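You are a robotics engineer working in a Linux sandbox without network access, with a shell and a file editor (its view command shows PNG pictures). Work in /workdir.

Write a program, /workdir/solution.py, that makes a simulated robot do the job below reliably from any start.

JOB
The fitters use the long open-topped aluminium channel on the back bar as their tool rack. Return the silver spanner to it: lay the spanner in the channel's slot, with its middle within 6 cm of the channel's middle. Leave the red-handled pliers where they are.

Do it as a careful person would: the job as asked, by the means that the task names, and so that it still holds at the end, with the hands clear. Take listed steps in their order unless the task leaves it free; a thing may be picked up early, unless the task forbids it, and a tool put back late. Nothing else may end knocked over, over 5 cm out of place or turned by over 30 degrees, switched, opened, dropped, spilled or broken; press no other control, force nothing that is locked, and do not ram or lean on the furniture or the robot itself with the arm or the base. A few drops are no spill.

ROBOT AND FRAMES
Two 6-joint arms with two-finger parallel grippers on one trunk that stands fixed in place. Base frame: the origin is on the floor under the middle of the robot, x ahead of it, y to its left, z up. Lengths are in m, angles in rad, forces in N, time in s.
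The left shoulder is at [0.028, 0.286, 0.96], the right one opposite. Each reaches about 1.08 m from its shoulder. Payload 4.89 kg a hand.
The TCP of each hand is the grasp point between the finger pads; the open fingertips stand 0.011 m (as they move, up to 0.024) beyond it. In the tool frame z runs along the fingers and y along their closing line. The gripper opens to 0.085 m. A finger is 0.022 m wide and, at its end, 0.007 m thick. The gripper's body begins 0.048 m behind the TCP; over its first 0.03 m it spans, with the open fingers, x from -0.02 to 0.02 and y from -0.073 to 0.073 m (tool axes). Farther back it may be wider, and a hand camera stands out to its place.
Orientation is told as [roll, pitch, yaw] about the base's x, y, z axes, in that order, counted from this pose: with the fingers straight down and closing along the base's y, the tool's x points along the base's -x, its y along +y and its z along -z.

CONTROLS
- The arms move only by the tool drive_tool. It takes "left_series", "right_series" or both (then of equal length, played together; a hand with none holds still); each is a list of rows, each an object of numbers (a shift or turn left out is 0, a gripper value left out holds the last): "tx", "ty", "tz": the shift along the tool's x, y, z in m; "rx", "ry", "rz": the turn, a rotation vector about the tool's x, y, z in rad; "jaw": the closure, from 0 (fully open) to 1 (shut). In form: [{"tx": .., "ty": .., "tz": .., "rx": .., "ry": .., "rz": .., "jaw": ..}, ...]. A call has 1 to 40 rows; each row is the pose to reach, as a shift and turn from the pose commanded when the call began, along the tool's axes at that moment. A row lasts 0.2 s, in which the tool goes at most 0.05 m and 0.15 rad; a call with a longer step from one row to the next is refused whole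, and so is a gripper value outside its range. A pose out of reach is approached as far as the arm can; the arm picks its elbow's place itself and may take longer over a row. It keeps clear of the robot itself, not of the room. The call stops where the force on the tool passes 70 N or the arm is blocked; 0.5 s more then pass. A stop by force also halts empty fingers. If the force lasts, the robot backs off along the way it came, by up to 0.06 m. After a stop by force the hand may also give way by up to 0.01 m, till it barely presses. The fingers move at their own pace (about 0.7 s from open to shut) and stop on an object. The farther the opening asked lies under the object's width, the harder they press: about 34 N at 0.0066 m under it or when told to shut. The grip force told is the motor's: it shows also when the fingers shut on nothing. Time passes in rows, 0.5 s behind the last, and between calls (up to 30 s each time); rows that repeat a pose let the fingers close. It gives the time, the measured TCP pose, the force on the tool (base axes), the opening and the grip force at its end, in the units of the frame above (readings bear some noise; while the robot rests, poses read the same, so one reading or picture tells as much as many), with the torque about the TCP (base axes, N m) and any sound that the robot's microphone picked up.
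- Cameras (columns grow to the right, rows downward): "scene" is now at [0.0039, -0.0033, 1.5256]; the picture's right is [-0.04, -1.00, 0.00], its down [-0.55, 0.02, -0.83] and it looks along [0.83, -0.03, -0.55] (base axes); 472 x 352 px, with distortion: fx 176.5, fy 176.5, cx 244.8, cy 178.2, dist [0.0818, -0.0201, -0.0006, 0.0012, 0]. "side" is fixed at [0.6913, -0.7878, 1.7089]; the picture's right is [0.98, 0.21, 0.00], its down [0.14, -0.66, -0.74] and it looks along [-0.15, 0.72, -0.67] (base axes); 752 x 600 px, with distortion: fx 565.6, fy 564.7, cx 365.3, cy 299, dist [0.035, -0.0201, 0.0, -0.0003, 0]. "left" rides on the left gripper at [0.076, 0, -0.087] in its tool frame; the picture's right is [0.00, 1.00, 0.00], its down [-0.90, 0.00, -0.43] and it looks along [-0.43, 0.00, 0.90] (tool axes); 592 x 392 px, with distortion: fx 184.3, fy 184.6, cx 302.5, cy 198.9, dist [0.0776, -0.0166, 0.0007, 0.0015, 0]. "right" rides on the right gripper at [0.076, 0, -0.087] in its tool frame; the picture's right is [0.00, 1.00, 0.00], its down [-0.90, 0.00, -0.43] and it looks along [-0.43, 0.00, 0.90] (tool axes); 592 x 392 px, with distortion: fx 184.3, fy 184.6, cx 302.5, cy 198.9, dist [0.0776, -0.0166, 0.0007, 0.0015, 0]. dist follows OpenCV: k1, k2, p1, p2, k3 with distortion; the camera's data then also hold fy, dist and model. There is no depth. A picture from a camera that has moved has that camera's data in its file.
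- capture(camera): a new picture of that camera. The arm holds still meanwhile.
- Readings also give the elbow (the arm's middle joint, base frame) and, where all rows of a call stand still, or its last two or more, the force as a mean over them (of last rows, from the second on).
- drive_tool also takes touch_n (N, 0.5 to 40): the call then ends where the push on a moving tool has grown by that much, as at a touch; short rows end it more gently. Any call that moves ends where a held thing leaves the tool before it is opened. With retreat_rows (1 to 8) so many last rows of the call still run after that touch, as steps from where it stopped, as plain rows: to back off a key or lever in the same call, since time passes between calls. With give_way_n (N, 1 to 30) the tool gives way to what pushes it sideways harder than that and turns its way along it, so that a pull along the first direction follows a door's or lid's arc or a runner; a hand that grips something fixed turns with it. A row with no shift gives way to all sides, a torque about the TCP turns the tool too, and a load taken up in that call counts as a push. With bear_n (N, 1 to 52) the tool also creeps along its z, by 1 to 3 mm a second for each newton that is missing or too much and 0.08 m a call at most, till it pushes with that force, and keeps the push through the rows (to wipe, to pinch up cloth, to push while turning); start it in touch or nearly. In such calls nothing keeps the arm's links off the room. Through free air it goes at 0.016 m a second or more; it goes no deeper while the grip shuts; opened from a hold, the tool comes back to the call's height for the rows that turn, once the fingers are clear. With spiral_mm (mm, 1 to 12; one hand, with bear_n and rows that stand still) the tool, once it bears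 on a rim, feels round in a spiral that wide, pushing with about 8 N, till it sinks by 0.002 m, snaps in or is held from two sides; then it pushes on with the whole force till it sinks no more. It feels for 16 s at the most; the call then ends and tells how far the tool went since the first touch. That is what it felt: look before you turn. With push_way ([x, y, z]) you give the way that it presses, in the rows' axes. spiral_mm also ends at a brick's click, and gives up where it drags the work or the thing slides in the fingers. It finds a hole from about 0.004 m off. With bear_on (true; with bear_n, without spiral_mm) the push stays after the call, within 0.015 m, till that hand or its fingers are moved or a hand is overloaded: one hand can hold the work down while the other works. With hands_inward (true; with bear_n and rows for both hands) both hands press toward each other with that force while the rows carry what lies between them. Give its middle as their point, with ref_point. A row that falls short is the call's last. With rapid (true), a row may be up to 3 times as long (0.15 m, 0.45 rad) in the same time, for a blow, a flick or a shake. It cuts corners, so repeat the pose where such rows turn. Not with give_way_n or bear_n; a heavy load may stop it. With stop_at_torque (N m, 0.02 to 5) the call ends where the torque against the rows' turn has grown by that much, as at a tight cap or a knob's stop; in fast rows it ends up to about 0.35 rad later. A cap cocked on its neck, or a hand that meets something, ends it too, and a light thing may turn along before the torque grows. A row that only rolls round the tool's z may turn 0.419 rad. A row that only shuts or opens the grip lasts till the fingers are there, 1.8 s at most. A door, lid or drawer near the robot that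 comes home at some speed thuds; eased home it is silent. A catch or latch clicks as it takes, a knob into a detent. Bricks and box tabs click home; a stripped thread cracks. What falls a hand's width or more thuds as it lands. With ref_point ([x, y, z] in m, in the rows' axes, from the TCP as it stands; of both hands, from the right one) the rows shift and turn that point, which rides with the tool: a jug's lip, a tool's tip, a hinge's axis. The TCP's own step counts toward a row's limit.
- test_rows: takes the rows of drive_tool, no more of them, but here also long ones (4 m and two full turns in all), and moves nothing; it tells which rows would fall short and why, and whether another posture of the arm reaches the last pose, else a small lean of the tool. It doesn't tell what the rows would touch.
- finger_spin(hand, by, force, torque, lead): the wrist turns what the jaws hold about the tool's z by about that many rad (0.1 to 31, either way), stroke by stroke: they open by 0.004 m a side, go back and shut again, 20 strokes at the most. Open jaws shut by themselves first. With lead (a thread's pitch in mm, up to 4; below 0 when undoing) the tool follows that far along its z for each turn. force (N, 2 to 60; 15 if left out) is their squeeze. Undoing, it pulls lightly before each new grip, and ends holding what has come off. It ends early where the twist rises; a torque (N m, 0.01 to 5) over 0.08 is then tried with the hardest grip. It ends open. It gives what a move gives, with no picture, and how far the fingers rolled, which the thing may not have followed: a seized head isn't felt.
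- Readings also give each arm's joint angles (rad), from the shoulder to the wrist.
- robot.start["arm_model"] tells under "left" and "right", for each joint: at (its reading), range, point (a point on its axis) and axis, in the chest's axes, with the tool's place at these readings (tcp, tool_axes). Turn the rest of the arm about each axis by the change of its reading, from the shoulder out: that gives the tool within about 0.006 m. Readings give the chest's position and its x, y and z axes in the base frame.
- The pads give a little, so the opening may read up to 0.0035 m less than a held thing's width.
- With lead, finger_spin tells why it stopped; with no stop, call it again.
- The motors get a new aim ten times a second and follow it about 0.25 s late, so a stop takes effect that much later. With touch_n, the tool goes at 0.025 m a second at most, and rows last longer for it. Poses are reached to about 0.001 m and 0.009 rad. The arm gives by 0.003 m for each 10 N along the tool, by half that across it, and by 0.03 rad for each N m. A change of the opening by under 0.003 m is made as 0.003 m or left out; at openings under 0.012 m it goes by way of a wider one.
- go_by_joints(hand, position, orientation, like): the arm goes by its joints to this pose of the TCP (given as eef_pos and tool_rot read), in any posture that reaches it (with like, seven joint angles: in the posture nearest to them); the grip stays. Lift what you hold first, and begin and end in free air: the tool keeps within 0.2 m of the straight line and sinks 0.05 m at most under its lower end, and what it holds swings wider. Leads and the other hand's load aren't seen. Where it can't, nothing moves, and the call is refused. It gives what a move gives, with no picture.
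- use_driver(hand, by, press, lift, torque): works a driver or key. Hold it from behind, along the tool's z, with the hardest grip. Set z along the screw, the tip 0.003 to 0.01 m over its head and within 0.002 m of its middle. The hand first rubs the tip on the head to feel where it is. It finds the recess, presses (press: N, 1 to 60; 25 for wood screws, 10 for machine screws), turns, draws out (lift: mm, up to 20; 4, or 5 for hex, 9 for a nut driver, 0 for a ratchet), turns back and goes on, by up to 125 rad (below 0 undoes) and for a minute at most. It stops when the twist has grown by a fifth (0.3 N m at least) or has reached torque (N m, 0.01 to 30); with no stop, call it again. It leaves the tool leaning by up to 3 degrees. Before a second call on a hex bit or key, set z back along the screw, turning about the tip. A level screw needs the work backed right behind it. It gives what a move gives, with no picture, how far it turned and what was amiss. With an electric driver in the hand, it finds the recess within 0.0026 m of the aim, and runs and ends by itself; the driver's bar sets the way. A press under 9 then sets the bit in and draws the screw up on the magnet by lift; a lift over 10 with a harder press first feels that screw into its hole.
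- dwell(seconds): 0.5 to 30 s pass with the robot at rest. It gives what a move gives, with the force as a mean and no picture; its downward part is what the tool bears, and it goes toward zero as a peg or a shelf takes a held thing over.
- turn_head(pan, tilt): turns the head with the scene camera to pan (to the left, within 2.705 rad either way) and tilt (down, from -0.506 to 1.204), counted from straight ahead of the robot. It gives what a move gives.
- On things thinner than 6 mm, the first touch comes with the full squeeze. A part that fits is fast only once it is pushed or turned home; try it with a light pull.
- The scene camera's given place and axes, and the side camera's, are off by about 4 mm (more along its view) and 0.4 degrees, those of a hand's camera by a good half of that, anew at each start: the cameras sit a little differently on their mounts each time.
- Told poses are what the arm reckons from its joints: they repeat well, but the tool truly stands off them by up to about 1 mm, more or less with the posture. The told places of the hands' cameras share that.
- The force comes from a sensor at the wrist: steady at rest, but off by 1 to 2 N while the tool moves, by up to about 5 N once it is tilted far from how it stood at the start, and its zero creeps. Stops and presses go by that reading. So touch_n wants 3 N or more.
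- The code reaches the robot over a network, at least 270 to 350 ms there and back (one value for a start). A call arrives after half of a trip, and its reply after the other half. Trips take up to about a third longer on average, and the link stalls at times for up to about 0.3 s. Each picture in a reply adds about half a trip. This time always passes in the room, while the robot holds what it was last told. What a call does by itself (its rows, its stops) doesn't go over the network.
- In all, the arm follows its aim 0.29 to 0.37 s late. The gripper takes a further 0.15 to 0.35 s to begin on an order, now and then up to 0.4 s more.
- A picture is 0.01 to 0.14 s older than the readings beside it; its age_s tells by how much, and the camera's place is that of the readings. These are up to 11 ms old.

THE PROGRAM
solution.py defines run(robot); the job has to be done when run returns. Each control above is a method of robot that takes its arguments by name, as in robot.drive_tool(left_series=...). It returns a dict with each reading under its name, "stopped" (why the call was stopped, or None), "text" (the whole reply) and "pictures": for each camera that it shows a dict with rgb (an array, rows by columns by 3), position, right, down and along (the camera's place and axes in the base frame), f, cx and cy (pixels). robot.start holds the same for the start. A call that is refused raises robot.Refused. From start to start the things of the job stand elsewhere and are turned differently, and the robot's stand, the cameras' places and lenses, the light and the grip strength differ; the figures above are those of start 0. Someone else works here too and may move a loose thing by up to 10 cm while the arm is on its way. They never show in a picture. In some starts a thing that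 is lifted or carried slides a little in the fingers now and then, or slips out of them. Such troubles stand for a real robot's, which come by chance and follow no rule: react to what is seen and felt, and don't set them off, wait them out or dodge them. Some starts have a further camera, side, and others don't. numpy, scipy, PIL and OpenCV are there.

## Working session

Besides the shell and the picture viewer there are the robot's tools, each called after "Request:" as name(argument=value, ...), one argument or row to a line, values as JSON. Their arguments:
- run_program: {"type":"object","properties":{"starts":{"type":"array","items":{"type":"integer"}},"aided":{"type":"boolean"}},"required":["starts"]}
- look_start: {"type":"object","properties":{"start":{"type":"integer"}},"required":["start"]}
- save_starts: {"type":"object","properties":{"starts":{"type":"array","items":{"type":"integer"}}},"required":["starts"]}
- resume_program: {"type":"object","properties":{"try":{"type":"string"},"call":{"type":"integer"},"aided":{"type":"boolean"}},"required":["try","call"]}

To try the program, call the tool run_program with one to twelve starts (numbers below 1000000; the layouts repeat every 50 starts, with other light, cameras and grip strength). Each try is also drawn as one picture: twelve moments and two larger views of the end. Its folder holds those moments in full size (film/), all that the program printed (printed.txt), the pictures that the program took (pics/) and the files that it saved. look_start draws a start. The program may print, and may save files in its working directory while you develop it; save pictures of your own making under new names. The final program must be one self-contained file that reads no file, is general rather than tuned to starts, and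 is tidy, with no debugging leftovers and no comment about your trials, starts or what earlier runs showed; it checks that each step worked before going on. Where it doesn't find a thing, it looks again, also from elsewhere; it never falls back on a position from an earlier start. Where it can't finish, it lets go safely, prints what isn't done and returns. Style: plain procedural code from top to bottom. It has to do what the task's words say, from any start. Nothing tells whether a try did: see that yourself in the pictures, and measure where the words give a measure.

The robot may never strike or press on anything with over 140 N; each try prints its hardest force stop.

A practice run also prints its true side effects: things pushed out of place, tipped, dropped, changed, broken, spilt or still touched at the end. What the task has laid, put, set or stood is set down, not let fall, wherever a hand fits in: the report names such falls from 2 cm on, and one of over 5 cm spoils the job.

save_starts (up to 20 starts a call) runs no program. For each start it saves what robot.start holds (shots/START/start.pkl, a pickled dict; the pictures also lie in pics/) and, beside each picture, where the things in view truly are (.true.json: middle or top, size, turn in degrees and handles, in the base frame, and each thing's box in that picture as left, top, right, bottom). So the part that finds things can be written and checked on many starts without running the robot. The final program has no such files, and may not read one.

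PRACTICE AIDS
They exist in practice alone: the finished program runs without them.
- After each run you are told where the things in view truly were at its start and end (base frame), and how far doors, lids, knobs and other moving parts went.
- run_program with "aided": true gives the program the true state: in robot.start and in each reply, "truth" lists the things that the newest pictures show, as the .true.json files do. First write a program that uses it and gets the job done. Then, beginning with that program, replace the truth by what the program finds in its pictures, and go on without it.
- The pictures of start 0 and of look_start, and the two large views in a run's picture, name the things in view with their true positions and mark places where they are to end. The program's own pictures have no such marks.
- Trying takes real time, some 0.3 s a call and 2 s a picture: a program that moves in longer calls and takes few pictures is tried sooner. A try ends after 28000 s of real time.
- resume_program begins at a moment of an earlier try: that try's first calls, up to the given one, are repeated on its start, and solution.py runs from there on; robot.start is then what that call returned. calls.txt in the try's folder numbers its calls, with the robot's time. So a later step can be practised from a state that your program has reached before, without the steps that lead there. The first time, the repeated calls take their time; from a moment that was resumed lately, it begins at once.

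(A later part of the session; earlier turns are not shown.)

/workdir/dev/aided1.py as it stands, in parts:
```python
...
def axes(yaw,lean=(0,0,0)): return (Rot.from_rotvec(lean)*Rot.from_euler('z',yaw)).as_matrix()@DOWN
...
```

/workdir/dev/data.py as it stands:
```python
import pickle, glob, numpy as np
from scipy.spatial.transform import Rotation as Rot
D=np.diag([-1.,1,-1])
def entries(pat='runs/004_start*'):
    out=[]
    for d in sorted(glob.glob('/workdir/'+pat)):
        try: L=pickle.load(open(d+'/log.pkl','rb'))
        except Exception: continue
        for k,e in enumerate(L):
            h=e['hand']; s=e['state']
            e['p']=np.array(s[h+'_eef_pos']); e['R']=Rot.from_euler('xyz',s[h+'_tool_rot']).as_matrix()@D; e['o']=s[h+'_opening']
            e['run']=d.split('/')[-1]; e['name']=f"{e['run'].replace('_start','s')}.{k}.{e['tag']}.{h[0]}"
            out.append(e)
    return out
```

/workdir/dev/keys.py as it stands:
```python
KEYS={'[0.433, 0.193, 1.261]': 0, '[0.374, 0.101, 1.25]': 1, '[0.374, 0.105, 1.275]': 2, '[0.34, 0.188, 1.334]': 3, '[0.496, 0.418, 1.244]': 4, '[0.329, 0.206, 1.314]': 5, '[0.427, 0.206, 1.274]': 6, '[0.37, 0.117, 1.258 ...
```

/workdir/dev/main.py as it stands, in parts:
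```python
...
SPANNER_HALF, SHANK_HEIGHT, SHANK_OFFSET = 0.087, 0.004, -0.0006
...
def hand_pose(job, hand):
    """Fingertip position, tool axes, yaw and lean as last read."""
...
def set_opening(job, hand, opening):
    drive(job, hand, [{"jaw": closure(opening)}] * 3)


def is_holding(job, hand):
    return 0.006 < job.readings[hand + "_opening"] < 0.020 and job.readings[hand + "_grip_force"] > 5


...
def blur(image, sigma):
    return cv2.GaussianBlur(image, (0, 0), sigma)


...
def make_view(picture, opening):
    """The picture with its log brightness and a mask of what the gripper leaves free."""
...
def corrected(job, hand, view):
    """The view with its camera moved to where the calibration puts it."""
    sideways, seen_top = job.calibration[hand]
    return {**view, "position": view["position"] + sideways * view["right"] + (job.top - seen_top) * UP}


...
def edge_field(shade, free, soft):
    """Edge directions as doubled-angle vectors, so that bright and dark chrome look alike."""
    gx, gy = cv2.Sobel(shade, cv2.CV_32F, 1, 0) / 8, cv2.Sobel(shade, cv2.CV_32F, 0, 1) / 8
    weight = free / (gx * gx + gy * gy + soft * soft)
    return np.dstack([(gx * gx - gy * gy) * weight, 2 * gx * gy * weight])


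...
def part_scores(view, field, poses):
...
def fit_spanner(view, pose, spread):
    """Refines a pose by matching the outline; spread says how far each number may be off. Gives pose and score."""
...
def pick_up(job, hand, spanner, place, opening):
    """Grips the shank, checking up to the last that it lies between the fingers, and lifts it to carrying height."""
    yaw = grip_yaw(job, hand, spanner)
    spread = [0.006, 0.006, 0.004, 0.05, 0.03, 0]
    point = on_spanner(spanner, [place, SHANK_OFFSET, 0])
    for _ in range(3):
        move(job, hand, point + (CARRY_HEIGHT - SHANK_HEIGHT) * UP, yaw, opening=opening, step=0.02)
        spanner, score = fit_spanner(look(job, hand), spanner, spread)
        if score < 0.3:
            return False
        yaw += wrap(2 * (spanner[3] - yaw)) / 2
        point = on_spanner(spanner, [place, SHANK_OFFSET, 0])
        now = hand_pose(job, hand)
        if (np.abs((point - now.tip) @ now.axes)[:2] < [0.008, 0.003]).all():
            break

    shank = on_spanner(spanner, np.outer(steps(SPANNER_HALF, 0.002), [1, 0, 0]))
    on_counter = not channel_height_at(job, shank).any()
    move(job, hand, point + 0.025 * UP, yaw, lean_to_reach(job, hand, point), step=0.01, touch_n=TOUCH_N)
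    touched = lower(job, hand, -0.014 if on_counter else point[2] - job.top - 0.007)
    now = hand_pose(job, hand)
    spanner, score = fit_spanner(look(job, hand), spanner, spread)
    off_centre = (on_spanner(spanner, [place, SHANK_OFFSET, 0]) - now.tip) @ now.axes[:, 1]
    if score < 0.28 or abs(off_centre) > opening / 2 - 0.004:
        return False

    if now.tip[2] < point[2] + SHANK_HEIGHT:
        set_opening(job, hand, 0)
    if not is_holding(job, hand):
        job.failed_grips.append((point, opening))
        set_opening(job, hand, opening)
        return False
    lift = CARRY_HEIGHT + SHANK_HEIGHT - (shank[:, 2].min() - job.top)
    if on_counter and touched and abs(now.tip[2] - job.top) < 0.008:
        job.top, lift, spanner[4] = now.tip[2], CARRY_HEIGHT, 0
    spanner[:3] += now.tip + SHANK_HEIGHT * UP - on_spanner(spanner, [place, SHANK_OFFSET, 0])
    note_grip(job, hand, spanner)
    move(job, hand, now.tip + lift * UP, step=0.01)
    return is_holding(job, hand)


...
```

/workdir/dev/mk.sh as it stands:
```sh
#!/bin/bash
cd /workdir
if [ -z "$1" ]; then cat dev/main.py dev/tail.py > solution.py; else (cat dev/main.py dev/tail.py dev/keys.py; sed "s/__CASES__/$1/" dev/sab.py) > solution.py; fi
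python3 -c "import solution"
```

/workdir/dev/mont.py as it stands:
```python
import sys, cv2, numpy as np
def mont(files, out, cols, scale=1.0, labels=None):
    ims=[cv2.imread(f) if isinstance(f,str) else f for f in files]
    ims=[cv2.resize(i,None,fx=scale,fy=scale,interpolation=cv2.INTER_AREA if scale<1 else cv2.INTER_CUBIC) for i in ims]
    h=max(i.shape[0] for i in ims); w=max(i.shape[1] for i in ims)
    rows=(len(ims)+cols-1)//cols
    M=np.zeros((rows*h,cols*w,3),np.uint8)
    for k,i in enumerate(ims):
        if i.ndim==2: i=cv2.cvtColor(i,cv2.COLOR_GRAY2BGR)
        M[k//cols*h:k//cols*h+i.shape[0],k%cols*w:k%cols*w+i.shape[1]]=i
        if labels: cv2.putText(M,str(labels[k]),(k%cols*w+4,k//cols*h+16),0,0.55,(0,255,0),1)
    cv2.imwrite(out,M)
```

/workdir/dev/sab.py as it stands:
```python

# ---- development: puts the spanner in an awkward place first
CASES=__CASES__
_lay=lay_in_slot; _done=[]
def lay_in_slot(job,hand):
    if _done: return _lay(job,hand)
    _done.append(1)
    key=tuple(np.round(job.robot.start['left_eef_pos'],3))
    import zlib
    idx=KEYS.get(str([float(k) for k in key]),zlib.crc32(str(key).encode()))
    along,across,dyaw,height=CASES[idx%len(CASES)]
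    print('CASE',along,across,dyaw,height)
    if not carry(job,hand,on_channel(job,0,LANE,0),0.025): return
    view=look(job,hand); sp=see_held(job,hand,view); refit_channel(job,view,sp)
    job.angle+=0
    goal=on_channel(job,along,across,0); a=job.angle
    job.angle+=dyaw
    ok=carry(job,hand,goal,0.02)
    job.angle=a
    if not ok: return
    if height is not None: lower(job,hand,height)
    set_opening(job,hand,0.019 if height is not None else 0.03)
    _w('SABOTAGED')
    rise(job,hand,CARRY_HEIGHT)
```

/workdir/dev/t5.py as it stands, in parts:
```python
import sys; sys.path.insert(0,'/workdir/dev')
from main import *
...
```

```bash
cd /workdir && for s in 10 15 6 17 18; do echo "== $s"; grep "SABOT\|^PIC\|^plan_grip\|^drag\|^pick_up\|^let_go\|held thing\|^touch" runs/008_start$s/trace.txt | sed 's/stopped in.*held thing.*/SLIP/; s/^PIC [0-9]* [a-z]* /PIC /; s/(.*) ->/ ->/' | cut -c1-110 | uniq | head -24; done
```

```text
== 10
PIC TRUE [0.532, -0.062, 1.034] -133.0 tilt 1
plan_grip -> (0.0000, 0.0290) 
PIC TRUE [0.532, -0.062, 1.034] -133.0 tilt 1
pick_up -> True 
move -> False | t 46.2 tip [ 0.591  -0.135   1.0667] open 0.0 F [-0.2, 0.8, 0.5] SLIP
PIC TRUE [0.568, -0.107, 1.034] -118.0 tilt 1
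plan_grip -> (0.0000, 0.0290) 
PIC TRUE [0.568, -0.107, 1.034] -118.0 tilt 1
pick_up -> True 
PIC TRUE [0.622, -0.169, 1.07] -81.0 tilt 1
PIC TRUE [0.725, -0.152, 1.068] -81.0 tilt 1
PIC TRUE [0.724, -0.152, 1.068] -81.0 tilt 1
PIC TRUE [0.724, -0.152, 1.052] -82.0 tilt 1
PIC TRUE [0.725, -0.152, 1.037] -84.0 tilt 1
== 15
PIC TRUE [0.497, 0.336, 1.034] 94.0 tilt 1
plan_grip -> (0.0000, 0.0290) 
PIC TRUE [0.511, 0.256, 1.034] 95.0 tilt 1
pick_up -> False 
PIC TRUE [0.511, 0.256, 1.034] 95.0 tilt 1
plan_grip -> (0.0000, 0.0290) 
PIC TRUE [0.511, 0.256, 1.034] 95.0 tilt 1
pick_up -> True 
PIC TRUE [0.624, -0.076, 1.068] 99.0 tilt 1
SABOTAGED
PIC TRUE [0.786, -0.05, 1.034] 107.0 tilt 179
plan_grip -> (0.0000, 0.0290) 
PIC TRUE [0.786, -0.05, 1.034] 107.0 tilt 179
pick_up -> True 
PIC TRUE [0.628, -0.081, 1.068] 98.0 tilt 179
PIC TRUE [0.727, -0.065, 1.069] 98.0 tilt 179
PIC TRUE [0.725, -0.065, 1.07] 98.0 tilt 179
PIC TRUE [0.725, -0.065, 1.052] 98.0 tilt 179
PIC TRUE [0.722, -0.066, 1.037] 97.0 tilt 179
== 6
PIC TRUE [0.583, 0.139, 1.034] 110.0 tilt 1
plan_grip -> (0.0000, 0.0290) 
PIC TRUE [0.627, 0.066, 1.034] 110.0 tilt 1
pick_up -> False 
PIC TRUE [0.627, 0.066, 1.034] 110.0 tilt 1
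plan_grip -> (0.0000, 0.0290) 
PIC TRUE [0.627, 0.066, 1.034] 110.0 tilt 1
pick_up -> True 
PIC TRUE [0.725, -0.172, 1.069] 99.0 tilt 1
SABOTAGED
PIC TRUE [0.859, -0.153, 1.034] 96.0 tilt 1
plan_grip -> None 
touch_down -> 0.0067 
drag_from_wall -> None 
PIC TRUE [0.886, -0.149, 1.034] 97.0 tilt 1
plan_grip -> (0.0000, 0.0290) 
PIC TRUE [0.886, -0.149, 1.034] 97.0 tilt 1
pick_up -> True 
PIC TRUE [0.726, -0.172, 1.069] 99.0 tilt 5
PIC TRUE [0.825, -0.158, 1.069] 99.0 tilt 5
PIC TRUE [0.825, -0.158, 1.069] 99.0 tilt 6
PIC TRUE [0.826, -0.158, 1.051] 99.0 tilt 6
PIC TRUE [0.826, -0.158, 1.037] 99.0 tilt 1
== 17
PIC TRUE [0.485, 0.128, 1.034] -96.0 tilt 1
plan_grip -> (0.0000, 0.0290) 
PIC TRUE [0.485, 0.128, 1.034] -96.0 tilt 1
pick_up -> True 
move -> False | t 41.7 tip [ 0.5327 -0.0092  1.0648] open 0.0 F [0.2, 0.7, 0.3] SLIP
PIC TRUE [0.5, 0.026, 1.034] -82.0 tilt 179
plan_grip -> (0.0000, 0.0290) 
PIC TRUE [0.5, 0.026, 1.034] -82.0 tilt 179
move -> False | t 60.7 tip [0.5012 0.0245 1.0651] open 0.0 F [0.4, 0.2, -0.1] SLIP
pick_up -> False 
PIC TRUE [0.5, 0.025, 1.034] -83.0 tilt 179
plan_grip -> (0.0000, 0.0290) 
PIC TRUE [0.5, 0.025, 1.034] -83.0 tilt 179
pick_up -> True 
PIC TRUE [0.573, -0.123, 1.069] -82.0 tilt 179
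PIC TRUE [0.676, -0.11, 1.065] -82.0 tilt 179
PIC TRUE [0.676, -0.11, 1.049] -82.0 tilt 179
PIC TRUE [0.677, -0.11, 1.037] -83.0 tilt 179
touch_down -> 0.0084 
PIC TRUE [0.677, -0.11, 1.037] -83.0 tilt 179
== 18
PIC TRUE [0.5, -0.068, 1.034] -46.0 tilt 1
plan_grip -> (0.0000, 0.0290) 
PIC TRUE [0.5, -0.068, 1.034] -46.0 tilt 1
pick_up -> True 
PIC TRUE [0.575, -0.172, 1.067] -80.0 tilt 1
SABOTAGED
PIC TRUE [0.551, -0.306, 1.034] -87.0 tilt 1
plan_grip -> (0.0000, 0.0290) 
PIC TRUE [0.551, -0.306, 1.034] -87.0 tilt 1
move -> False | t 65.9 tip [ 0.5485 -0.3067  1.0686] open 0.0 F [0.2, -0.4, 0.5] SLIP
pick_up -> False 
PIC TRUE [0.553, -0.305, 1.034] -89.0 tilt 1
plan_grip -> (0.0000, 0.0290) 
PIC TRUE [0.553, -0.305, 1.034] -89.0 tilt 1
pick_up -> True 
PIC TRUE [0.577, -0.169, 1.068] -81.0 tilt 1
PIC TRUE [0.677, -0.157, 1.067] -81.0 tilt 1
PIC TRUE [0.674, -0.155, 1.067] -81.0 tilt 0
PIC TRUE [0.675, -0.155, 1.049] -81.0 tilt 0
PIC TRUE [0.674, -0.155, 1.037] -81.0 tilt 1
```

```bash
cd /workdir && sed -n '/SABOT/,$p' runs/008_start9/trace.txt | grep "^plan_grip\|^move.*False" | cut -c1-120; python3 - <<'EOF'
import sys; sys.path.insert(0,'dev')
from data import entries
from mont import mont
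E=entries('runs/008_start9'); F=entries('runs/008_start14')
mont([E[8]['pic']['rgb'],E[10]['pic']['rgb'],F[14]['pic']['rgb'],F[20]['pic']['rgb']],'view/a.png',2,1.3)
EOF
```

```text
plan_grip([ 0.5003 -0.1979  1.0314  2.9202  0.0334  0.    ]) -> (0.0000, 0.0290) 
move(right, [ 0.5008 -0.197   1.016 ]) -> False | t 59.9 tip [ 0.5011 -0.1972  1.0394] open 0.0288 F [-0.3, -0.2, 1.5] s
plan_grip([ 0.5004 -0.1982  1.0321  2.9194  0.0328  0.    ]) -> (0.0000, 0.0210) 
move(right, [ 0.5008 -0.1982  1.016 ]) -> False | t 74.6 tip [ 0.5005 -0.1979  1.0399] open 0.0211 F [-0.7, -1.0, 1.4] s
plan_grip([ 0.5    -0.1978  1.0307  2.9205  0.0278  0.    ]) -> (-0.0250, 0.0290) 
move(right, [ 0.524  -0.2031  1.016 ]) -> False | t 89.0 tip [ 0.5241 -0.203   1.0394] open 0.0288 F [-0.4, -0.2, 1.7] s
plan_grip([ 0.5002 -0.1981  1.0323  2.9237  0.0142  0.    ]) -> (0.0250, 0.0290) 
move(right, [ 0.4765 -0.1923  1.016 ]) -> False | t 119.8 tip [ 0.4768 -0.1921  1.0299] open 0.0288 F [0.0, -0.8, 1.3] s
plan_grip([ 0.5003 -0.1981  1.0302  2.9188  0.0255  0.    ]) -> (0.0250, 0.0290) 
move(right, [ 0.4763 -0.1926  1.016 ]) -> False | t 132.6 tip [ 0.4765 -0.1924  1.0298] open 0.0293 F [-0.6, -0.7, 1.5] 
plan_grip([ 0.4999 -0.1984  1.031   2.9153  0.0267  0.    ]) -> (0.0250, 0.0290) 
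move(right, [ 0.4766 -0.1928  1.016 ]) -> False | t 145.3 tip [ 0.4769 -0.1927  1.0299] open 0.0293 F [-0.7, -0.5, 0.7] 
plan_grip([ 0.5001 -0.1981  1.03    2.9166  0.0501  0.    ]) -> (0.0250, 0.0290) 
move(right, [ 0.4771 -0.1927  1.016 ]) -> False | t 158.4 tip [ 0.4775 -0.1927  1.0301] open 0.0288 F [-0.8, -0.7, 0.8] 
plan_grip([ 0.5001 -0.1982  1.0317  2.9166  0.0287  0.    ]) -> (0.0250, 0.0290) 
move(right, [ 0.4766 -0.1918  1.016 ]) -> False | t 187.3 tip [ 0.4773 -0.192   1.0298] open 0.0295 F [-0.2, -0.6, 1.1] 
plan_grip([ 0.5    -0.1987  1.0325  2.9188  0.0188  0.    ]) -> (0.0250, 0.0290) 
move(right, [ 0.4757 -0.1918  1.016 ]) -> False | t 200.6 tip [ 0.4764 -0.1921  1.0297] open 0.0293 F [-0.7, -0.7, 1.2] 
plan_grip([ 0.5003 -0.1981  1.032   2.9207  0.018   0.    ]) -> (0.0250, 0.0290) 
move(right, [ 0.4769 -0.1925  1.016 ]) -> False | t 214.4 tip [ 0.4773 -0.1925  1.0298] open 0.0295 F [-0.3, -0.8, 1.8] 
plan_grip([ 0.5001 -0.1982  1.0323  2.92    0.012   0.    ]) -> (0.0250, 0.0290) 
move(right, [ 0.4764 -0.1925  1.016 ]) -> False | t 228.3 tip [ 0.4763 -0.1923  1.03  ] open 0.0288 F [0.2, -1.1, 1.6] s
plan_grip([ 0.5003 -0.1981  1.0312  2.9193  0.0502  0.    ]) -> (0.0250, 0.0290) 
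move(right, [ 0.4769 -0.1936  1.016 ]) -> False | t 257.9 tip [ 0.4771 -0.1933  1.0298] open 0.0288 F [-0.4, -0.6, 1.5] 
plan_grip([ 0.5    -0.1982  1.0316  2.9188  0.0182  0.    ]) -> (0.0250, 0.0290) 
move(right, [ 0.4766 -0.1932  1.016 ]) -> False | t 271.8 tip [ 0.4769 -0.193   1.0295] open 0.0295 F [-0.5, -0.7, 1.4] 
plan_grip([ 0.5   -0.198  1.032  2.922  0.027  0.   ]) -> (0.0250, 0.0290) 
move(right, [ 0.4768 -0.1923  1.016 ]) -> False | t 285.7 tip [ 0.4769 -0.1922  1.0298] open 0.0293 F [-0.4, -0.6, 2.1] 
plan_grip([ 0.5003 -0.1983  1.0312  2.9205  0.0214  0.    ]) -> (0.0250, 0.0290) 
move(right, [ 0.4772 -0.1928  1.016 ]) -> False | t 299.8 tip [ 0.4771 -0.1927  1.0298] open 0.0288 F [-0.9, -0.6, 1.5] 
```

View /workdir/view/a.png

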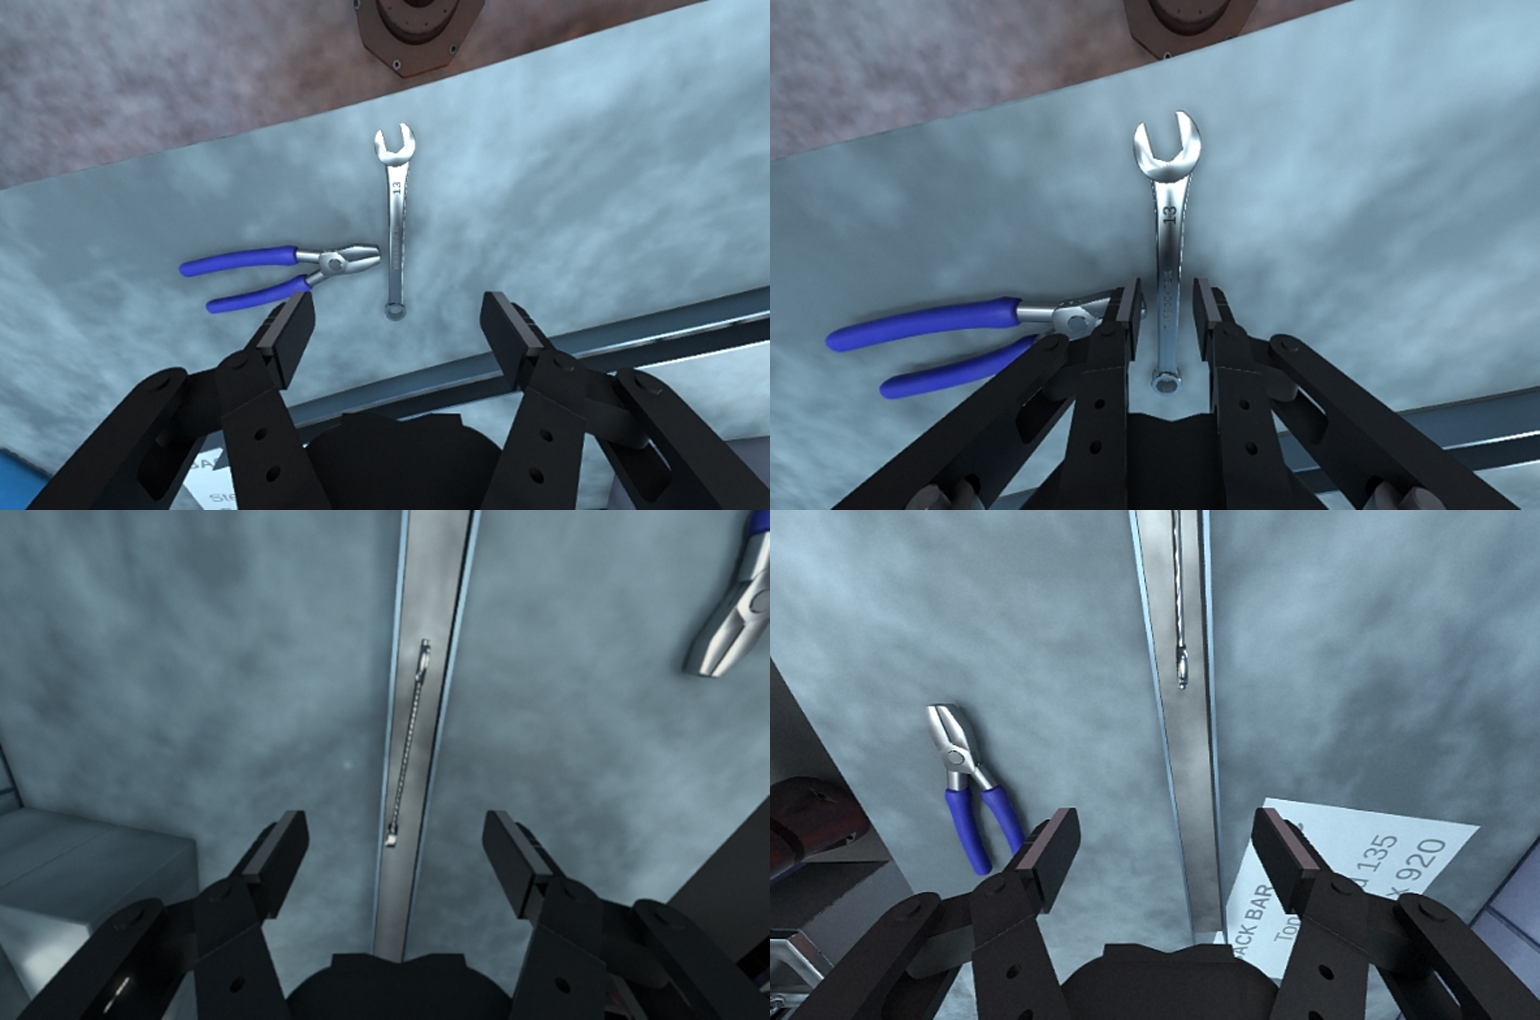

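```bash
cd /workdir && sed -n '/SABOT/,$p' runs/008_start9/trace.txt | grep -v "^find_sp" | sed -n '/plan_grip.*(0.0250, 0.0290)/,$p' | head -12 | cut -c1-170; cat > dev/t6.py <<'EOF'
import sys; sys.path.insert(0,'/workdir/dev')
from main import *
from data import entries
np.set_printoptions(precision=4,suppress=True,linewidth=200)
for e in entries(sys.argv[1]):
    h=e['hand']
    if e['cal'] is None: continue
    job=SimpleNamespace(readings=e['state'],calibration=e['cal'],top=e['top'])
    now=hand_pose(job,h)
    if not(0.019<e['o']<0.035): continue
    view=corrected(job,h,make_view(e['pic'],e['o']))
    t=e['truth']['spanner']
    pose=np.r_[t['centre'],np.radians(t['yaw']),0,np.pi*(t['tilt']>90)]
    if np.linalg.norm(pose[:2]-now.tip[:2])>0.055: continue
    p,s=fit_spanner(view,pose,[0.006,0.006,0.004,0.05,0.03,0])
    parts=part_scores(view,blur(edge_field(view['shade'],view['free'],0.05),0.6),p[None])[:,0]
    print(e['name'],'z %.3f'%now.tip[2],'off %.3f'%((p[:3]-now.tip)@now.axes[:,0]),'jawcam',np.cos(p[3]-now.yaw)<0,'%.2f'%s,parts.round(2))
EOF
python3 dev/t6.py 'runs/008_start9' | head -20;  python3 dev/t6.py 'runs/00[567]_start*' | awk '{print $8,$0}' | sort -n | head -12
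```

```text
plan_grip([ 0.5002 -0.1981  1.0323  2.9237  0.0142  0.    ]) -> (0.0250, 0.0290) 
move(right, [ 0.4759 -0.1921  1.0639], 6.0652) -> True | t 114.7 tip [ 0.4755 -0.1923  1.0639] open 0.0288 F [-0.2, -0.6, 1.0] 
PIC 22 right TRUE [0.502, -0.197, 1.034] 168.0 tilt 1
move(right, [ 0.4762 -0.1926  1.061 ], 6.0595, [0. 0. 0.]) -> True | t 116.5 tip [ 0.4765 -0.1923  1.0608] open 0.0288 F [-0.3, -0.5, 0.3] 
move(right, [ 0.4765 -0.1923  1.016 ]) -> False | t 119.8 tip [ 0.4768 -0.1921  1.0299] open 0.0288 F [0.0, -0.8, 1.3] stopped in row 13 (right hand): the force on the to
PIC 23 right TRUE [0.502, -0.197, 1.034] 168.0 tilt 1
pick_up(right, [ 0.5002 -0.1981  1.0323  2.9237  0.0142  0.    ], 0.0250, 0.0290) -> False 
move(right, [ 0.4768 -0.1921  1.066 ]) -> True | t 122.2 tip [ 0.4764 -0.1928  1.0659] open 0.0288 F [-0.3, -0.6, -0.1] 
move(right, [ 0.5002 -0.1981  1.117 ], 6.0652) -> True | t 124.1 tip [ 0.5003 -0.1978  1.1172] open 0.0852 F [-0.9, -1.0, -0.1] 
PIC 24 right TRUE [0.502, -0.197, 1.034] 168.0 tilt 1
inspect([ 0.5002 -0.1981  1.0323  2.9237  0.0142  0.    ]) -> [ 0.5003 -0.1981  1.0302  2.9188  0.0255  0.    ] 
lies_in_slot(right, [ 0.5003 -0.1981  1.0302  2.9188  0.0255  0.    ]) -> False 
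008s9.5.close.r z 1.066 off -0.000 jawcam True 0.51 [0.74 0.71 0.69 0.31 0.42]
008s9.6.close.r z 1.030 off -0.000 jawcam True 0.48 [0.71 0.7  0.65 0.28 0.52]
008s9.9.close.r z 1.063 off 0.000 jawcam True 0.44 [0.55 0.6  0.58 0.56 0.27]
008s9.10.close.r z 1.039 off 0.000 jawcam True 0.46 [0.49 0.57 0.59 0.53 0.38]
008s9.12.close.r z 1.065 off 0.000 jawcam True 0.47 [0.58 0.61 0.59 0.51 0.33]
008s9.13.close.r z 1.040 off 0.000 jawcam True 0.44 [0.47 0.58 0.59 0.5  0.34]
008s9.15.close.r z 1.064 off 0.024 jawcam True 0.47 [0.66 0.67 0.64 0.59 0.25]
008s9.16.close.r z 1.039 off 0.024 jawcam True 0.45 [0.59 0.65 0.64 0.55 0.27]
008s9.22.close.r z 1.064 off -0.026 jawcam True 0.45 [0.46 0.63 0.57 0.59 0.32]
008s9.23.close.r z 1.030 off -0.024 jawcam True 0.23 [ 0.45  0.71  0.61  0.33 -0.12]
008s9.25.close.r z 1.061 off -0.025 jawcam True 0.46 [0.49 0.7  0.57 0.6  0.33]
008s9.26.close.r z 1.030 off -0.024 jawcam True 0.24 [ 0.52  0.68  0.62  0.31 -0.12]
008s9.28.close.r z 1.062 off -0.026 jawcam True 0.45 [0.46 0.65 0.53 0.6  0.33]
008s9.29.close.r z 1.030 off -0.024 jawcam True 0.25 [ 0.51  0.71  0.58  0.32 -0.1 ]
008s9.31.close.r z 1.061 off -0.026 jawcam True 0.47 [0.57 0.68 0.56 0.49 0.34]
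008s9.32.close.r z 1.030 off -0.024 jawcam True 0.25 [ 0.46  0.71  0.6   0.31 -0.08]
008s9.38.close.r z 1.063 off -0.026 jawcam True 0.51 [0.59 0.67 0.54 0.65 0.38]
008s9.39.close.r z 1.030 off -0.024 jawcam True 0.25 [ 0.49  0.71  0.61  0.32 -0.1 ]
008s9.41.close.r z 1.064 off -0.026 jawcam True 0.47 [0.51 0.6  0.58 0.62 0.36]
008s9.42.close.r z 1.030 off -0.025 jawcam True 0.25 [ 0.46  0.72  0.62  0.26 -0.07]
0.31 007s16.10.close.r z 1.031 off -0.042 jawcam True 0.31 [0.72 0.61 0.45 0.16 0.02]
0.34 007s12.5.close.r z 1.069 off -0.023 jawcam True 0.34 [0.51 0.63 0.68 0.15 0.15]
0.39 007s5.8.close.l z 1.067 off 0.000 jawcam True 0.39 [0.51 0.61 0.53 0.41 0.23]
0.40 006s5.8.close.l z 1.070 off -0.001 jawcam True 0.40 [0.54 0.62 0.52 0.33 0.27]
0.40 006s5.9.close.l z 1.030 off 0.001 jawcam True 0.40 [0.58 0.6  0.52 0.38 0.26]
0.42 007s5.9.close.l z 1.030 off -0.000 jawcam True 0.42 [0.53 0.6  0.53 0.4  0.32]
0.45 006s6.6.close.r z 1.030 off 0.002 jawcam True 0.45 [0.59 0.38 0.63 0.49 0.39]
0.46 007s9.6.close.r z 1.030 off -0.000 jawcam True 0.46 [0.7  0.67 0.66 0.26 0.49]
0.47 006s10.8.close.r z 1.067 off 0.000 jawcam True 0.47 [0.58 0.53 0.55 0.45 0.38]
0.47 006s10.9.close.r z 1.031 off -0.000 jawcam True 0.47 [0.62 0.53 0.54 0.47 0.37]
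0.47 007s11.9.close.l z 1.092 off -0.001 jawcam True 0.47 [0.6  0.64 0.64 0.43 0.32]
0.47 007s16.6.close.r z 1.030 off -0.000 jawcam True 0.47 [0.58 0.81 0.7  0.3  0.44]
```

```bash
cd /workdir && python3 - <<'EOF'
src=open('dev/main.py').read()
def rep(a,b):
    global src
    assert src.count(a)==1,(src.count(a),a)
    src=src.replace(a,b)
rep('''        if score < 0.3:
            return False
        yaw +=''','''        if score < 0.25:
            return False
        yaw +=''')
rep('''    if score < 0.28 or abs(off_centre) > opening / 2 - 0.004:
        return False

    if now.tip[2] < point[2] + SHANK_HEIGHT:
        set_opening(job, hand, 0)
    if not is_holding(job, hand):
        job.failed_grips.append((point, opening))
        set_opening(job, hand, opening)
        return False
''','''    if score > 0.18 and abs(off_centre) < opening / 2 - 0.004 and now.tip[2] < point[2] + SHANK_HEIGHT + 0.001:
        set_opening(job, hand, 0)
    if not is_holding(job, hand):
        job.failed_grips.append((point, opening))
        set_opening(job, hand, opening)
        return False

''')
open('dev/main.py','w').write(src)
EOF
dev/mk.sh ""
```

```text
(no output)
```

Request:
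run_program(
  starts=[50,51,53,54,55,56,57,58,59,60,61,62],
  aided=true,
)

```text
start 50: the program ran to its end; ended at 178 s after 89 calls; force stops 0; side effects: none; picture: runs/009_start50/film.png
truly, at the start (base frame, m): spanner middle [0.554, 0.243, 1.034], turned 87.0 degrees; aluminium channel middle [0.675, -0.11, 1.042], turned 8.0 degrees; pliers middle [0.518, -0.299, 1.038], turned 90.0 degrees; face mask middle [0.692, 0.413, 1.031], its own corners [[0.611, 0.352, 1.031], [0.783, 0.376, 1.031], [0.774, 0.47, 1.031], [0.602, 0.445, 1.032]], 100% lying open; drawing sheet middle [0.85, -0.45, 1.03], its own corners [[0.93, -0.603, 1.03], [0.968, -0.325, 1.031], [0.77, -0.297, 1.031], [0.732, -0.575, 1.03]], 100% lying open
truly, at the end (base frame, m): spanner middle [0.676, -0.107, 1.037], turned 99.0 degrees; aluminium channel middle [0.676, -0.11, 1.042], turned 8.0 degrees; pliers middle [0.518, -0.299, 1.038], turned 90.0 degrees; face mask middle [0.692, 0.413, 1.031], its own corners [[0.611, 0.352, 1.031], [0.783, 0.376, 1.031], [0.774, 0.47, 1.031], [0.602, 0.445, 1.032]], 100% lying open
Done: the spanner lies in the slot, 0.4 cm from the channel's middle.
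pics 34 picks 5 slips 4 cpu 37

start 51: the program ran to its end; ended at 91 s after 44 calls; force stops 0; side effects: none; picture: runs/009_start51/film.png
truly, at the start (base frame, m): spanner middle [0.54, -0.059, 1.034], turned -68.0 degrees; aluminium channel middle [0.675, -0.16, 1.042], turned 8.0 degrees; pliers middle [0.518, -0.349, 1.038], turned 90.0 degrees
truly, at the end (base frame, m): spanner middle [0.675, -0.157, 1.037], turned -81.0 degrees; aluminium channel middle [0.675, -0.16, 1.042], turned 8.0 degrees; pliers middle [0.518, -0.349, 1.038], turned 90.0 degrees; face mask middle [0.692, 0.363, 1.031], its own corners [[0.611, 0.302, 1.031], [0.783, 0.326, 1.031], [0.774, 0.42, 1.031], [0.602, 0.395, 1.032]], 100% lying open
Done: the spanner lies in the slot, 0.2 cm from the channel's middle.
pics 19 picks 2 slips 0 cpu 30

start 53: the program ran to its end; ended at 190 s after 97 calls; force stops 0; side effects: none; picture: runs/009_start53/film.png
truly, at the start (base frame, m): spanner middle [0.539, 0.131, 1.034], turned 114.0 degrees; aluminium channel middle [0.675, -0.11, 1.042], turned 8.0 degrees; pliers middle [0.518, -0.299, 1.038], turned 90.0 degrees; face mask middle [0.692, 0.413, 1.031], its own corners [[0.611, 0.352, 1.031], [0.783, 0.376, 1.031], [0.774, 0.47, 1.031], [0.602, 0.445, 1.032]], 100% lying open
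truly, at the end (base frame, m): spanner middle [0.677, -0.109, 1.037], turned 99.0 degrees; aluminium channel middle [0.675, -0.11, 1.042], turned 8.0 degrees; pliers middle [0.518, -0.299, 1.038], turned 90.0 degrees; face mask middle [0.692, 0.413, 1.031], its own corners [[0.611, 0.352, 1.031], [0.783, 0.376, 1.031], [0.774, 0.47, 1.031], [0.602, 0.445, 1.032]], 100% lying open
Done: the spanner lies in the slot, 0.3 cm from the channel's middle.
pics 36 picks 6 slips 4 cpu 42

start 54: the program ran to its end; ended at 203 s after 99 calls; force stops 0; side effects: none; picture: runs/009_start54/film.png
truly, at the start (base frame, m): spanner middle [0.52, 0.311, 1.034], turned -86.0 degrees; aluminium channel middle [0.675, -0.06, 1.042], turned 8.0 degrees; pliers middle [0.518, -0.249, 1.038], turned 90.0 degrees; face mask middle [0.692, 0.463, 1.031], its own corners [[0.611, 0.402, 1.031], [0.783, 0.426, 1.031], [0.774, 0.52, 1.031], [0.602, 0.495, 1.032]], 100% lying open
truly, at the end (base frame, m): spanner middle [0.675, -0.06, 1.037], turned -81.0 degrees; aluminium channel middle [0.675, -0.06, 1.042], turned 8.0 degrees; pliers middle [0.518, -0.249, 1.038], turned 90.0 degrees; face mask middle [0.692, 0.463, 1.031], its own corners [[0.611, 0.402, 1.031], [0.783, 0.426, 1.031], [0.774, 0.52, 1.031], [0.602, 0.495, 1.032]], 100% lying open
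Done: the spanner lies in the slot, 0.3 cm from the channel's middle.
pics 38 picks 6 slips 4 cpu 45

start 55: the program ran to its end; ended at 130 s after 63 calls; force stops 0; side effects: none; picture: runs/009_start55/film.png
truly, at the start (base frame, m): spanner middle [0.496, 0.273, 1.034], turned -173.0 degrees; aluminium channel middle [0.675, -0.06, 1.042], turned 8.0 degrees; pliers middle [0.518, -0.249, 1.038], turned 90.0 degrees
truly, at the end (base frame, m): spanner middle [0.675, -0.057, 1.037], turned 99.0 degrees; aluminium channel middle [0.676, -0.06, 1.042], turned 8.0 degrees; pliers middle [0.518, -0.249, 1.038], turned 90.0 degrees; face mask middle [0.692, 0.463, 1.031], its own corners [[0.611, 0.402, 1.031], [0.783, 0.426, 1.031], [0.774, 0.52, 1.031], [0.602, 0.495, 1.032]], 100% lying open
Done: the spanner lies in the slot, 0.0 cm from the channel's middle.
pics 23 picks 3 slips 2 cpu 35

start 56: the program ran to its end; ended at 143 s after 66 calls; force stops 0; side effects: none; picture: runs/009_start56/film.png
truly, at the start (base frame, m): spanner middle [0.583, 0.139, 1.034], turned 110.0 degrees; aluminium channel middle [0.825, -0.16, 1.042], turned 8.0 degrees
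truly, at the end (base frame, m): spanner middle [0.826, -0.164, 1.037], turned 97.0 degrees; aluminium channel middle [0.825, -0.16, 1.042], turned 8.0 degrees; pliers middle [0.668, -0.349, 1.038], turned 90.0 degrees
Done: the spanner lies in the slot, 0.7 cm from the channel's middle.
pics 25 picks 3 slips 2 cpu 37

start 57: the program ran to its end; ended at 92 s after 40 calls; force stops 0; side effects: none; picture: runs/009_start57/film.png
truly, at the start (base frame, m): spanner middle [0.675, 0.162, 1.034], turned 82.0 degrees; aluminium channel middle [0.875, -0.21, 1.042], turned 8.0 degrees
truly, at the end (base frame, m): spanner middle [0.877, -0.205, 1.037], turned 99.0 degrees; aluminium channel middle [0.875, -0.21, 1.042], turned 8.0 degrees; pliers middle [0.718, -0.399, 1.038], turned 90.0 degrees
Done: the spanner lies in the slot, 1.1 cm from the channel's middle.
pics 17 picks 1 slips 0 cpu 30

start 58: the program ran to its end; ended at 80 s after 38 calls; force stops 0; side effects: none; picture: runs/009_start58/film.png
truly, at the start (base frame, m): spanner middle [0.578, 0.238, 1.034], turned 71.0 degrees; aluminium channel middle [0.725, -0.06, 1.042], turned 8.0 degrees; pliers middle [0.568, -0.249, 1.038], turned 90.0 degrees
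truly, at the end (base frame, m): spanner middle [0.727, -0.063, 1.037], turned 99.0 degrees; aluminium channel middle [0.726, -0.06, 1.042], turned 8.0 degrees; pliers middle [0.568, -0.249, 1.038], turned 90.0 degrees; face mask middle [0.742, 0.463, 1.031], its own corners [[0.661, 0.402, 1.031], [0.833, 0.426, 1.031], [0.824, 0.52, 1.031], [0.652, 0.495, 1.032]], 100% lying open
Done: the spanner lies in the slot, 0.2 cm from the channel's middle.
pics 16 picks 1 slips 0 cpu 23

start 59: the program ran to its end; ended at 84 s after 42 calls; force stops 0; side effects: none; picture: runs/009_start59/film.png
truly, at the start (base frame, m): spanner middle [0.528, -0.069, 1.034], turned 81.0 degrees; aluminium channel middle [0.675, -0.11, 1.042], turned 8.0 degrees; pliers middle [0.518, -0.299, 1.038], turned 90.0 degrees
truly, at the end (base frame, m): spanner middle [0.675, -0.109, 1.037], turned 98.0 degrees; aluminium channel middle [0.675, -0.11, 1.042], turned 8.0 degrees; pliers middle [0.518, -0.299, 1.038], turned 90.0 degrees; face mask middle [0.692, 0.413, 1.031], its own corners [[0.611, 0.352, 1.031], [0.783, 0.376, 1.031], [0.774, 0.47, 1.031], [0.602, 0.445, 1.032]], 100% lying open
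Done: the spanner lies in the slot, 0.2 cm from the channel's middle.
pics 18 picks 2 slips 0 cpu 28

start 60: the program ran to its end; ended at 92 s after 46 calls; force stops 0; side effects: none; picture: runs/009_start60/film.png
truly, at the start (base frame, m): spanner middle [0.532, -0.062, 1.034], turned -133.0 degrees; aluminium channel middle [0.725, -0.16, 1.042], turned 8.0 degrees; pliers middle [0.568, -0.349, 1.038], turned 90.0 degrees; face mask middle [0.742, 0.363, 1.031], its own corners [[0.661, 0.302, 1.031], [0.833, 0.326, 1.031], [0.824, 0.42, 1.031], [0.652, 0.395, 1.032]], 100% lying open
truly, at the end (base frame, m): spanner middle [0.724, -0.159, 1.037], turned -81.0 degrees; aluminium channel middle [0.724, -0.16, 1.042], turned 8.0 degrees; pliers middle [0.568, -0.349, 1.038], turned 90.0 degrees; face mask middle [0.742, 0.363, 1.031], its own corners [[0.661, 0.302, 1.031], [0.833, 0.326, 1.031], [0.824, 0.42, 1.031], [0.652, 0.395, 1.032]], 100% lying open
Done: the spanner lies in the slot, 0.3 cm from the channel's middle.
pics 18 picks 2 slips 1 cpu 26

start 61: the program ran to its end; ended at 169 s after 85 calls; force stops 0; side effects: none; picture: runs/009_start61/film.png
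truly, at the start (base frame, m): spanner middle [0.472, 0.283, 1.034], turned -129.0 degrees; aluminium channel middle [0.675, -0.06, 1.042], turned 8.0 degrees; pliers middle [0.518, -0.249, 1.038], turned 90.0 degrees
truly, at the end (base frame, m): spanner middle [0.67, -0.057, 1.037], turned -78.0 degrees; aluminium channel middle [0.674, -0.06, 1.042], turned 8.0 degrees; pliers middle [0.518, -0.249, 1.038], turned 90.0 degrees; face mask middle [0.692, 0.463, 1.031], its own corners [[0.611, 0.402, 1.031], [0.783, 0.426, 1.031], [0.774, 0.52, 1.031], [0.602, 0.495, 1.032]], 100% lying open
Done: the spanner lies in the slot, 0.3 cm from the channel's middle.
pics 33 picks 4 slips 2 cpu 41

start 62: the program ran to its end; ended at 80 s after 38 calls; force stops 0; side effects: none; picture: runs/009_start62/film.png
truly, at the start (base frame, m): spanner middle [0.533, 0.138, 1.034], turned 111.0 degrees; aluminium channel middle [0.725, -0.16, 1.042], turned 8.0 degrees; pliers middle [0.568, -0.349, 1.038], turned 90.0 degrees; face mask middle [0.742, 0.363, 1.031], its own corners [[0.661, 0.302, 1.031], [0.833, 0.326, 1.031], [0.824, 0.42, 1.031], [0.652, 0.395, 1.032]], 100% lying open
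truly, at the end (base frame, m): spanner middle [0.726, -0.157, 1.037], turned 99.0 degrees; aluminium channel middle [0.726, -0.16, 1.042], turned 9.0 degrees; pliers middle [0.568, -0.349, 1.038], turned 90.0 degrees; face mask middle [0.742, 0.363, 1.031], its own corners [[0.661, 0.302, 1.031], [0.833, 0.326, 1.031], [0.824, 0.42, 1.031], [0.652, 0.395, 1.032]], 100% lying open
Done: the spanner lies in the slot, 0.3 cm from the channel's middle.
pics 16 picks 1 slips 0 cpu 24
```

```bash
cd /workdir && for s in 50 53 54 55 56 60 61; do echo "== $s"; grep "^set_opening([a-z]*, 0)\|held thing\|^see_held\|^let_go\|^drag" runs/009_start$s/trace.txt | sed 's/stopped in \(row [0-9]*\).*held thing.*/SLIP \1/; s/^see_held.*grip/   held/; s/^set_opening.*None/GRIP/' | cut -c1-170 | head -16; done
```

```text
== 50
GRIP | t 45.2 tip [0.5552 0.2471 1.03  ] open 0.0135 F [-0.9, 0.1, 2.3] 
move(left, [ 0.5726 -0.1223  1.0654], 4.8535, [-0. -0.  0.]) -> False | t 50.4 tip [ 0.5681 -0.0432  1.0642] open 0.0 F [-0.2, 0.3, -0.2] SLIP row 12
GRIP | t 68.9 tip [0.5657 0.0186 1.03  ] open 0.0135 F [0.1, 0.7, 2.8] 
move(left, [0.5659 0.0186 1.0652]) -> False | t 70.8 tip [0.5656 0.0188 1.0645] open 0.0 F [-0.3, -0.1, -0.6] SLIP row 4
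GRIP | t 84.7 tip [0.5545 0.0185 1.03  ] open 0.0135 F [-0.9, -0.1, 2.1] 
move(left, [0.5551 0.0183 1.0653]) -> False | t 86.8 tip [0.5552 0.0184 1.0647] open 0.0 F [-0.2, 0.2, -0.4] SLIP row 4
GRIP | t 106.1 tip [0.5511 0.0204 1.03  ] open 0.0135 F [0.5, 0.4, 1.9] 
move(left, [0.5513 0.0201 1.0653]) -> False | t 107.8 tip [0.5518 0.0195 1.0644] open 0.0 F [-0.2, 0.1, -0.1] SLIP row 4
GRIP | t 142.5 tip [0.5505 0.0188 1.0308] open 0.0135 F [0.4, 0.4, 2.2] 
   held [ 0.0005 -0.0013 -0.0041][ 1.     -0.0061  0.0018]
   held [ 0.0022 -0.0016 -0.0026][ 1.     -0.0014  0.0018]
   held [ 0.0025 -0.0017 -0.0025][ 1.     -0.0019  0.0018]
   held [ 0.0019 -0.0017 -0.0019][ 1.     -0.0014  0.0018]
== 53
GRIP | t 57.2 tip [0.4707 0.0598 1.0316] open 0.0137 F [0.1, 0.5, 2.3] 
move(right, [0.4706 0.0597 1.067 ]) -> False | t 58.9 tip [0.4704 0.0595 1.0663] open 0.0 F [-0.3, -0.2, -0.3] SLIP row 4
GRIP | t 72.7 tip [0.4697 0.0608 1.0316] open 0.0137 F [0.9, -0.7, 2.0] 
   held [ 0.0009  0.0001 -0.0128][ 0.9999 -0.0101  0.0039]
let_go(right) -> None 
GRIP | t 102.8 tip [ 0.5787 -0.1244  1.0318] open 0.0137 F [-0.7, -0.4, 2.4] 
   held [ 0.0001 -0.0002 -0.0069][ 1.     -0.0078 -0.004 ]
move(right, [ 0.6779 -0.1102  1.0672], 4.8512, [-0.004  -0.0006  0.    ]) -> False | t 108.2 tip [ 0.6457 -0.1157  1.0672] open 0.0 F [-0.3, -0.4, 0.2] SLIP row 5
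GRIP | t 147.9 tip [ 0.5945 -0.1186  1.0317] open 0.0137 F [0.8, 0.6, 2.4] 
move(right, [ 0.5944 -0.1185  1.0668]) -> False | t 149.8 tip [ 0.5944 -0.1182  1.0662] open 0.0 F [-0.2, 0.3, -0.1] SLIP row 4
GRIP | t 164.0 tip [ 0.5971 -0.1155  1.0318] open 0.0137 F [0.6, 0.4, 2.1] 
   held [-0.0002  0.     -0.0069][ 1.     -0.0052 -0.    ]
   held [ 0.0018 -0.0003 -0.0038][ 1.     -0.0022 -0.    ]
move(right, [ 0.6783 -0.1097  1.044 ]) -> False | t 173.2 tip [ 0.6784 -0.1099  1.0515] open 0.0 F [0.1, -0.3, 0.4] SLIP row 6
== 54
GRIP | t 46.8 tip [0.519  0.3142 1.0307] open 0.0136 F [0.7, -0.2, 1.6] 
move(left, [0.5189 0.3143 1.0661]) -> False | t 48.5 tip [0.5188 0.3141 1.0648] open 0.0 F [0.0, 0.0, -0.3] SLIP row 4
GRIP | t 63.6 tip [0.5217 0.315  1.0307] open 0.0136 F [-0.1, 0.1, 2.2] 
move(left, [ 0.5757 -0.0747  1.066 ], 8.0023, [-0.002  -0.0003 -0.    ]) -> False | t 67.4 tip [0.5379 0.1992 1.0658] open 0.0 F [0.3, 0.2, 0.0] SLIP row 5
GRIP | t 86.3 tip [0.5336 0.2599 1.0309] open 0.0136 F [-0.7, -0.3, 2.4] 
move(left, [ 0.5753 -0.0747  1.0663], 8.0010, [0.003  0.0004 0.    ]) -> False | t 90.1 tip [0.5495 0.129  1.0662] open 0.0 F [0.4, 0.4, 0.0] SLIP row 6
GRIP | t 108.5 tip [0.5443 0.1847 1.0307] open 0.0136 F [0.9, -0.4, 2.1] 
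move(left, [ 0.5758 -0.0745  1.0658], 8.0042, [0.002  0.0003 0.    ]) -> False | t 112.5 tip [0.5594 0.061  1.0661] open 0.0 F [-0.3, 0.7, -0.3] SLIP row 6
GRIP | t 166.6 tip [0.5703 0.1797 1.0306] open 0.0136 F [0.8, 1.2, 1.8] 
   held [-0.0006 -0.0004 -0.0058][ 0.9999 -0.0133  0.0001]
   held [-0.0009 -0.0015 -0.0049][1.     0.0017 0.0001]
   held [-0.0005 -0.0018 -0.0057][1.     0.0028 0.0001]
   held [-0.0007 -0.0016 -0.005 ][ 0.9999 -0.01    0.0001]
== 55
GRIP | t 43.0 tip [0.4944 0.2713 1.0311] open 0.0137 F [0.7, -0.6, 1.6] 
move(left, [0.4943 0.2713 1.0666]) -> False | t 44.5 tip [0.4935 0.2712 1.0656] open 0.0 F [0.1, 0.1, -0.5] SLIP row 4
GRIP | t 64.0 tip [0.4882 0.2969 1.0313] open 0.0137 F [0.4, -1.3, 2.4] 
move(left, [ 0.5722 -0.0755  1.0665], 4.8524, [-0.001  -0.0001  0.    ]) -> False | t 69.9 tip [ 0.5731 -0.0742  1.0662] open 0.0 F [0.0, -0.4, -0.2] SLIP row 16
GRIP | t 89.4 tip [ 0.5865 -0.0278  1.0312] open 0.0137 F [1.2, 0.2, 3.3] 
   held [ 0.0018 -0.0013 -0.0044][ 0.9999 -0.0113 -0.001 ]
   held [ 0.0047 -0.0015 -0.0026][ 1.     -0.0074 -0.001 ]
   held [ 0.0039 -0.0016 -0.0023][ 1.     -0.0065 -0.001 ]
== 56
GRIP | t 46.6 tip [0.5845 0.1421 1.0305] open 0.0137 F [0.0, 0.4, 2.0] 
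move(right, [ 0.7217 -0.1752  1.0658], 4.8420, [-0.003  -0.0004  0.    ]) -> False | t 50.8 tip [ 0.6479 -0.0063  1.0653] open 0.0 F [-0.1, -0.2, 0.0] SLIP row 7
GRIP | t 69.4 tip [0.622  0.0452 1.0306] open 0.0137 F [0.1, 0.3, 2.5] 
   held [-0.0001 -0.0006 -0.0032][ 1.      0.0059 -0.003 ]
move(right, [ 0.7078 -0.0763  1.0658], 4.8562, [-0.003  -0.0004  0.    ]) -> False | t 77.1 tip [ 0.7206 -0.1705  1.0657] open 0.0 F [0.1, -0.4, 0.1] SLIP row 1
GRIP | t 112.2 tip [ 0.7628 -0.1631  1.0303] open 0.0137 F [0.5, -0.3, 2.0] 
   held [-0.0004  0.0013 -0.0117][1.     0.0089 0.002 ]
   held [-0.0005  0.0007 -0.0115][0.9999 0.0125 0.002 ]
   held [-0.0005  0.001  -0.0111][0.9999 0.0122 0.002 ]
== 60
GRIP | t 44.2 tip [ 0.532  -0.0625  1.0308] open 0.0135 F [0.3, -0.2, 2.8] 
move(right, [ 0.6242 -0.1732  1.066 ], 8.0008, [ 0. -0. -0.]) -> False | t 48.7 tip [ 0.6252 -0.1731  1.0666] open 0.0 F [0.5, 0.3, -0.2] SLIP row 8
GRIP | t 62.1 tip [ 0.6151 -0.1628  1.0309] open 0.0135 F [0.5, 0.1, 3.0] 
   held [ 0.0009 -0.0024 -0.005 ][ 1.      0.0015 -0.    ]
   held [ 0.001  -0.0024 -0.0054][ 1.      0.0018 -0.    ]
   held [ 0.0012 -0.002  -0.0048][ 1.      0.0002 -0.    ]
== 61
GRIP | t 54.6 tip [0.4819 0.2343 1.0308] open 0.0136 F [1.2, -0.3, 1.5] 
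move(left, [0.4819 0.2345 1.0658]) -> False | t 56.2 tip [0.4813 0.2343 1.0648] open 0.0 F [0.4, -0.4, -0.4] SLIP row 4
GRIP | t 70.4 tip [0.4805 0.2341 1.031 ] open 0.0136 F [0.3, -0.7, 2.0] 
   held [ 0.0019 -0.0015 -0.0033][ 1.     -0.0009  0.007 ]
move(left, [ 0.6718 -0.0558  1.0663], 7.9951, [-0.0069 -0.001  -0.    ]) -> False | t 78.3 tip [ 0.6684 -0.0569  1.0671] open 0.0 F [-0.2, 0.1, -0.2] SLIP row 6
drag_from_wall(left, [ 0.6386 -0.0639  1.0313  4.8268  0.0661  0.    ]) -> None 
GRIP | t 137.2 tip [ 0.6016 -0.0691  1.0307] open 0.0136 F [-0.7, -0.4, 1.9] 
   held [ 0.0005 -0.001  -0.0069][ 1.     -0.0075  0.    ]
   held [ 0.0024 -0.001  -0.0041][1.     0.0016 0.    ]
   held [ 0.0022 -0.0013 -0.0043][1.     0.0029 0.    ]
   held [ 0.0028 -0.0012 -0.0045][ 1.     -0.0073  0.    ]
```

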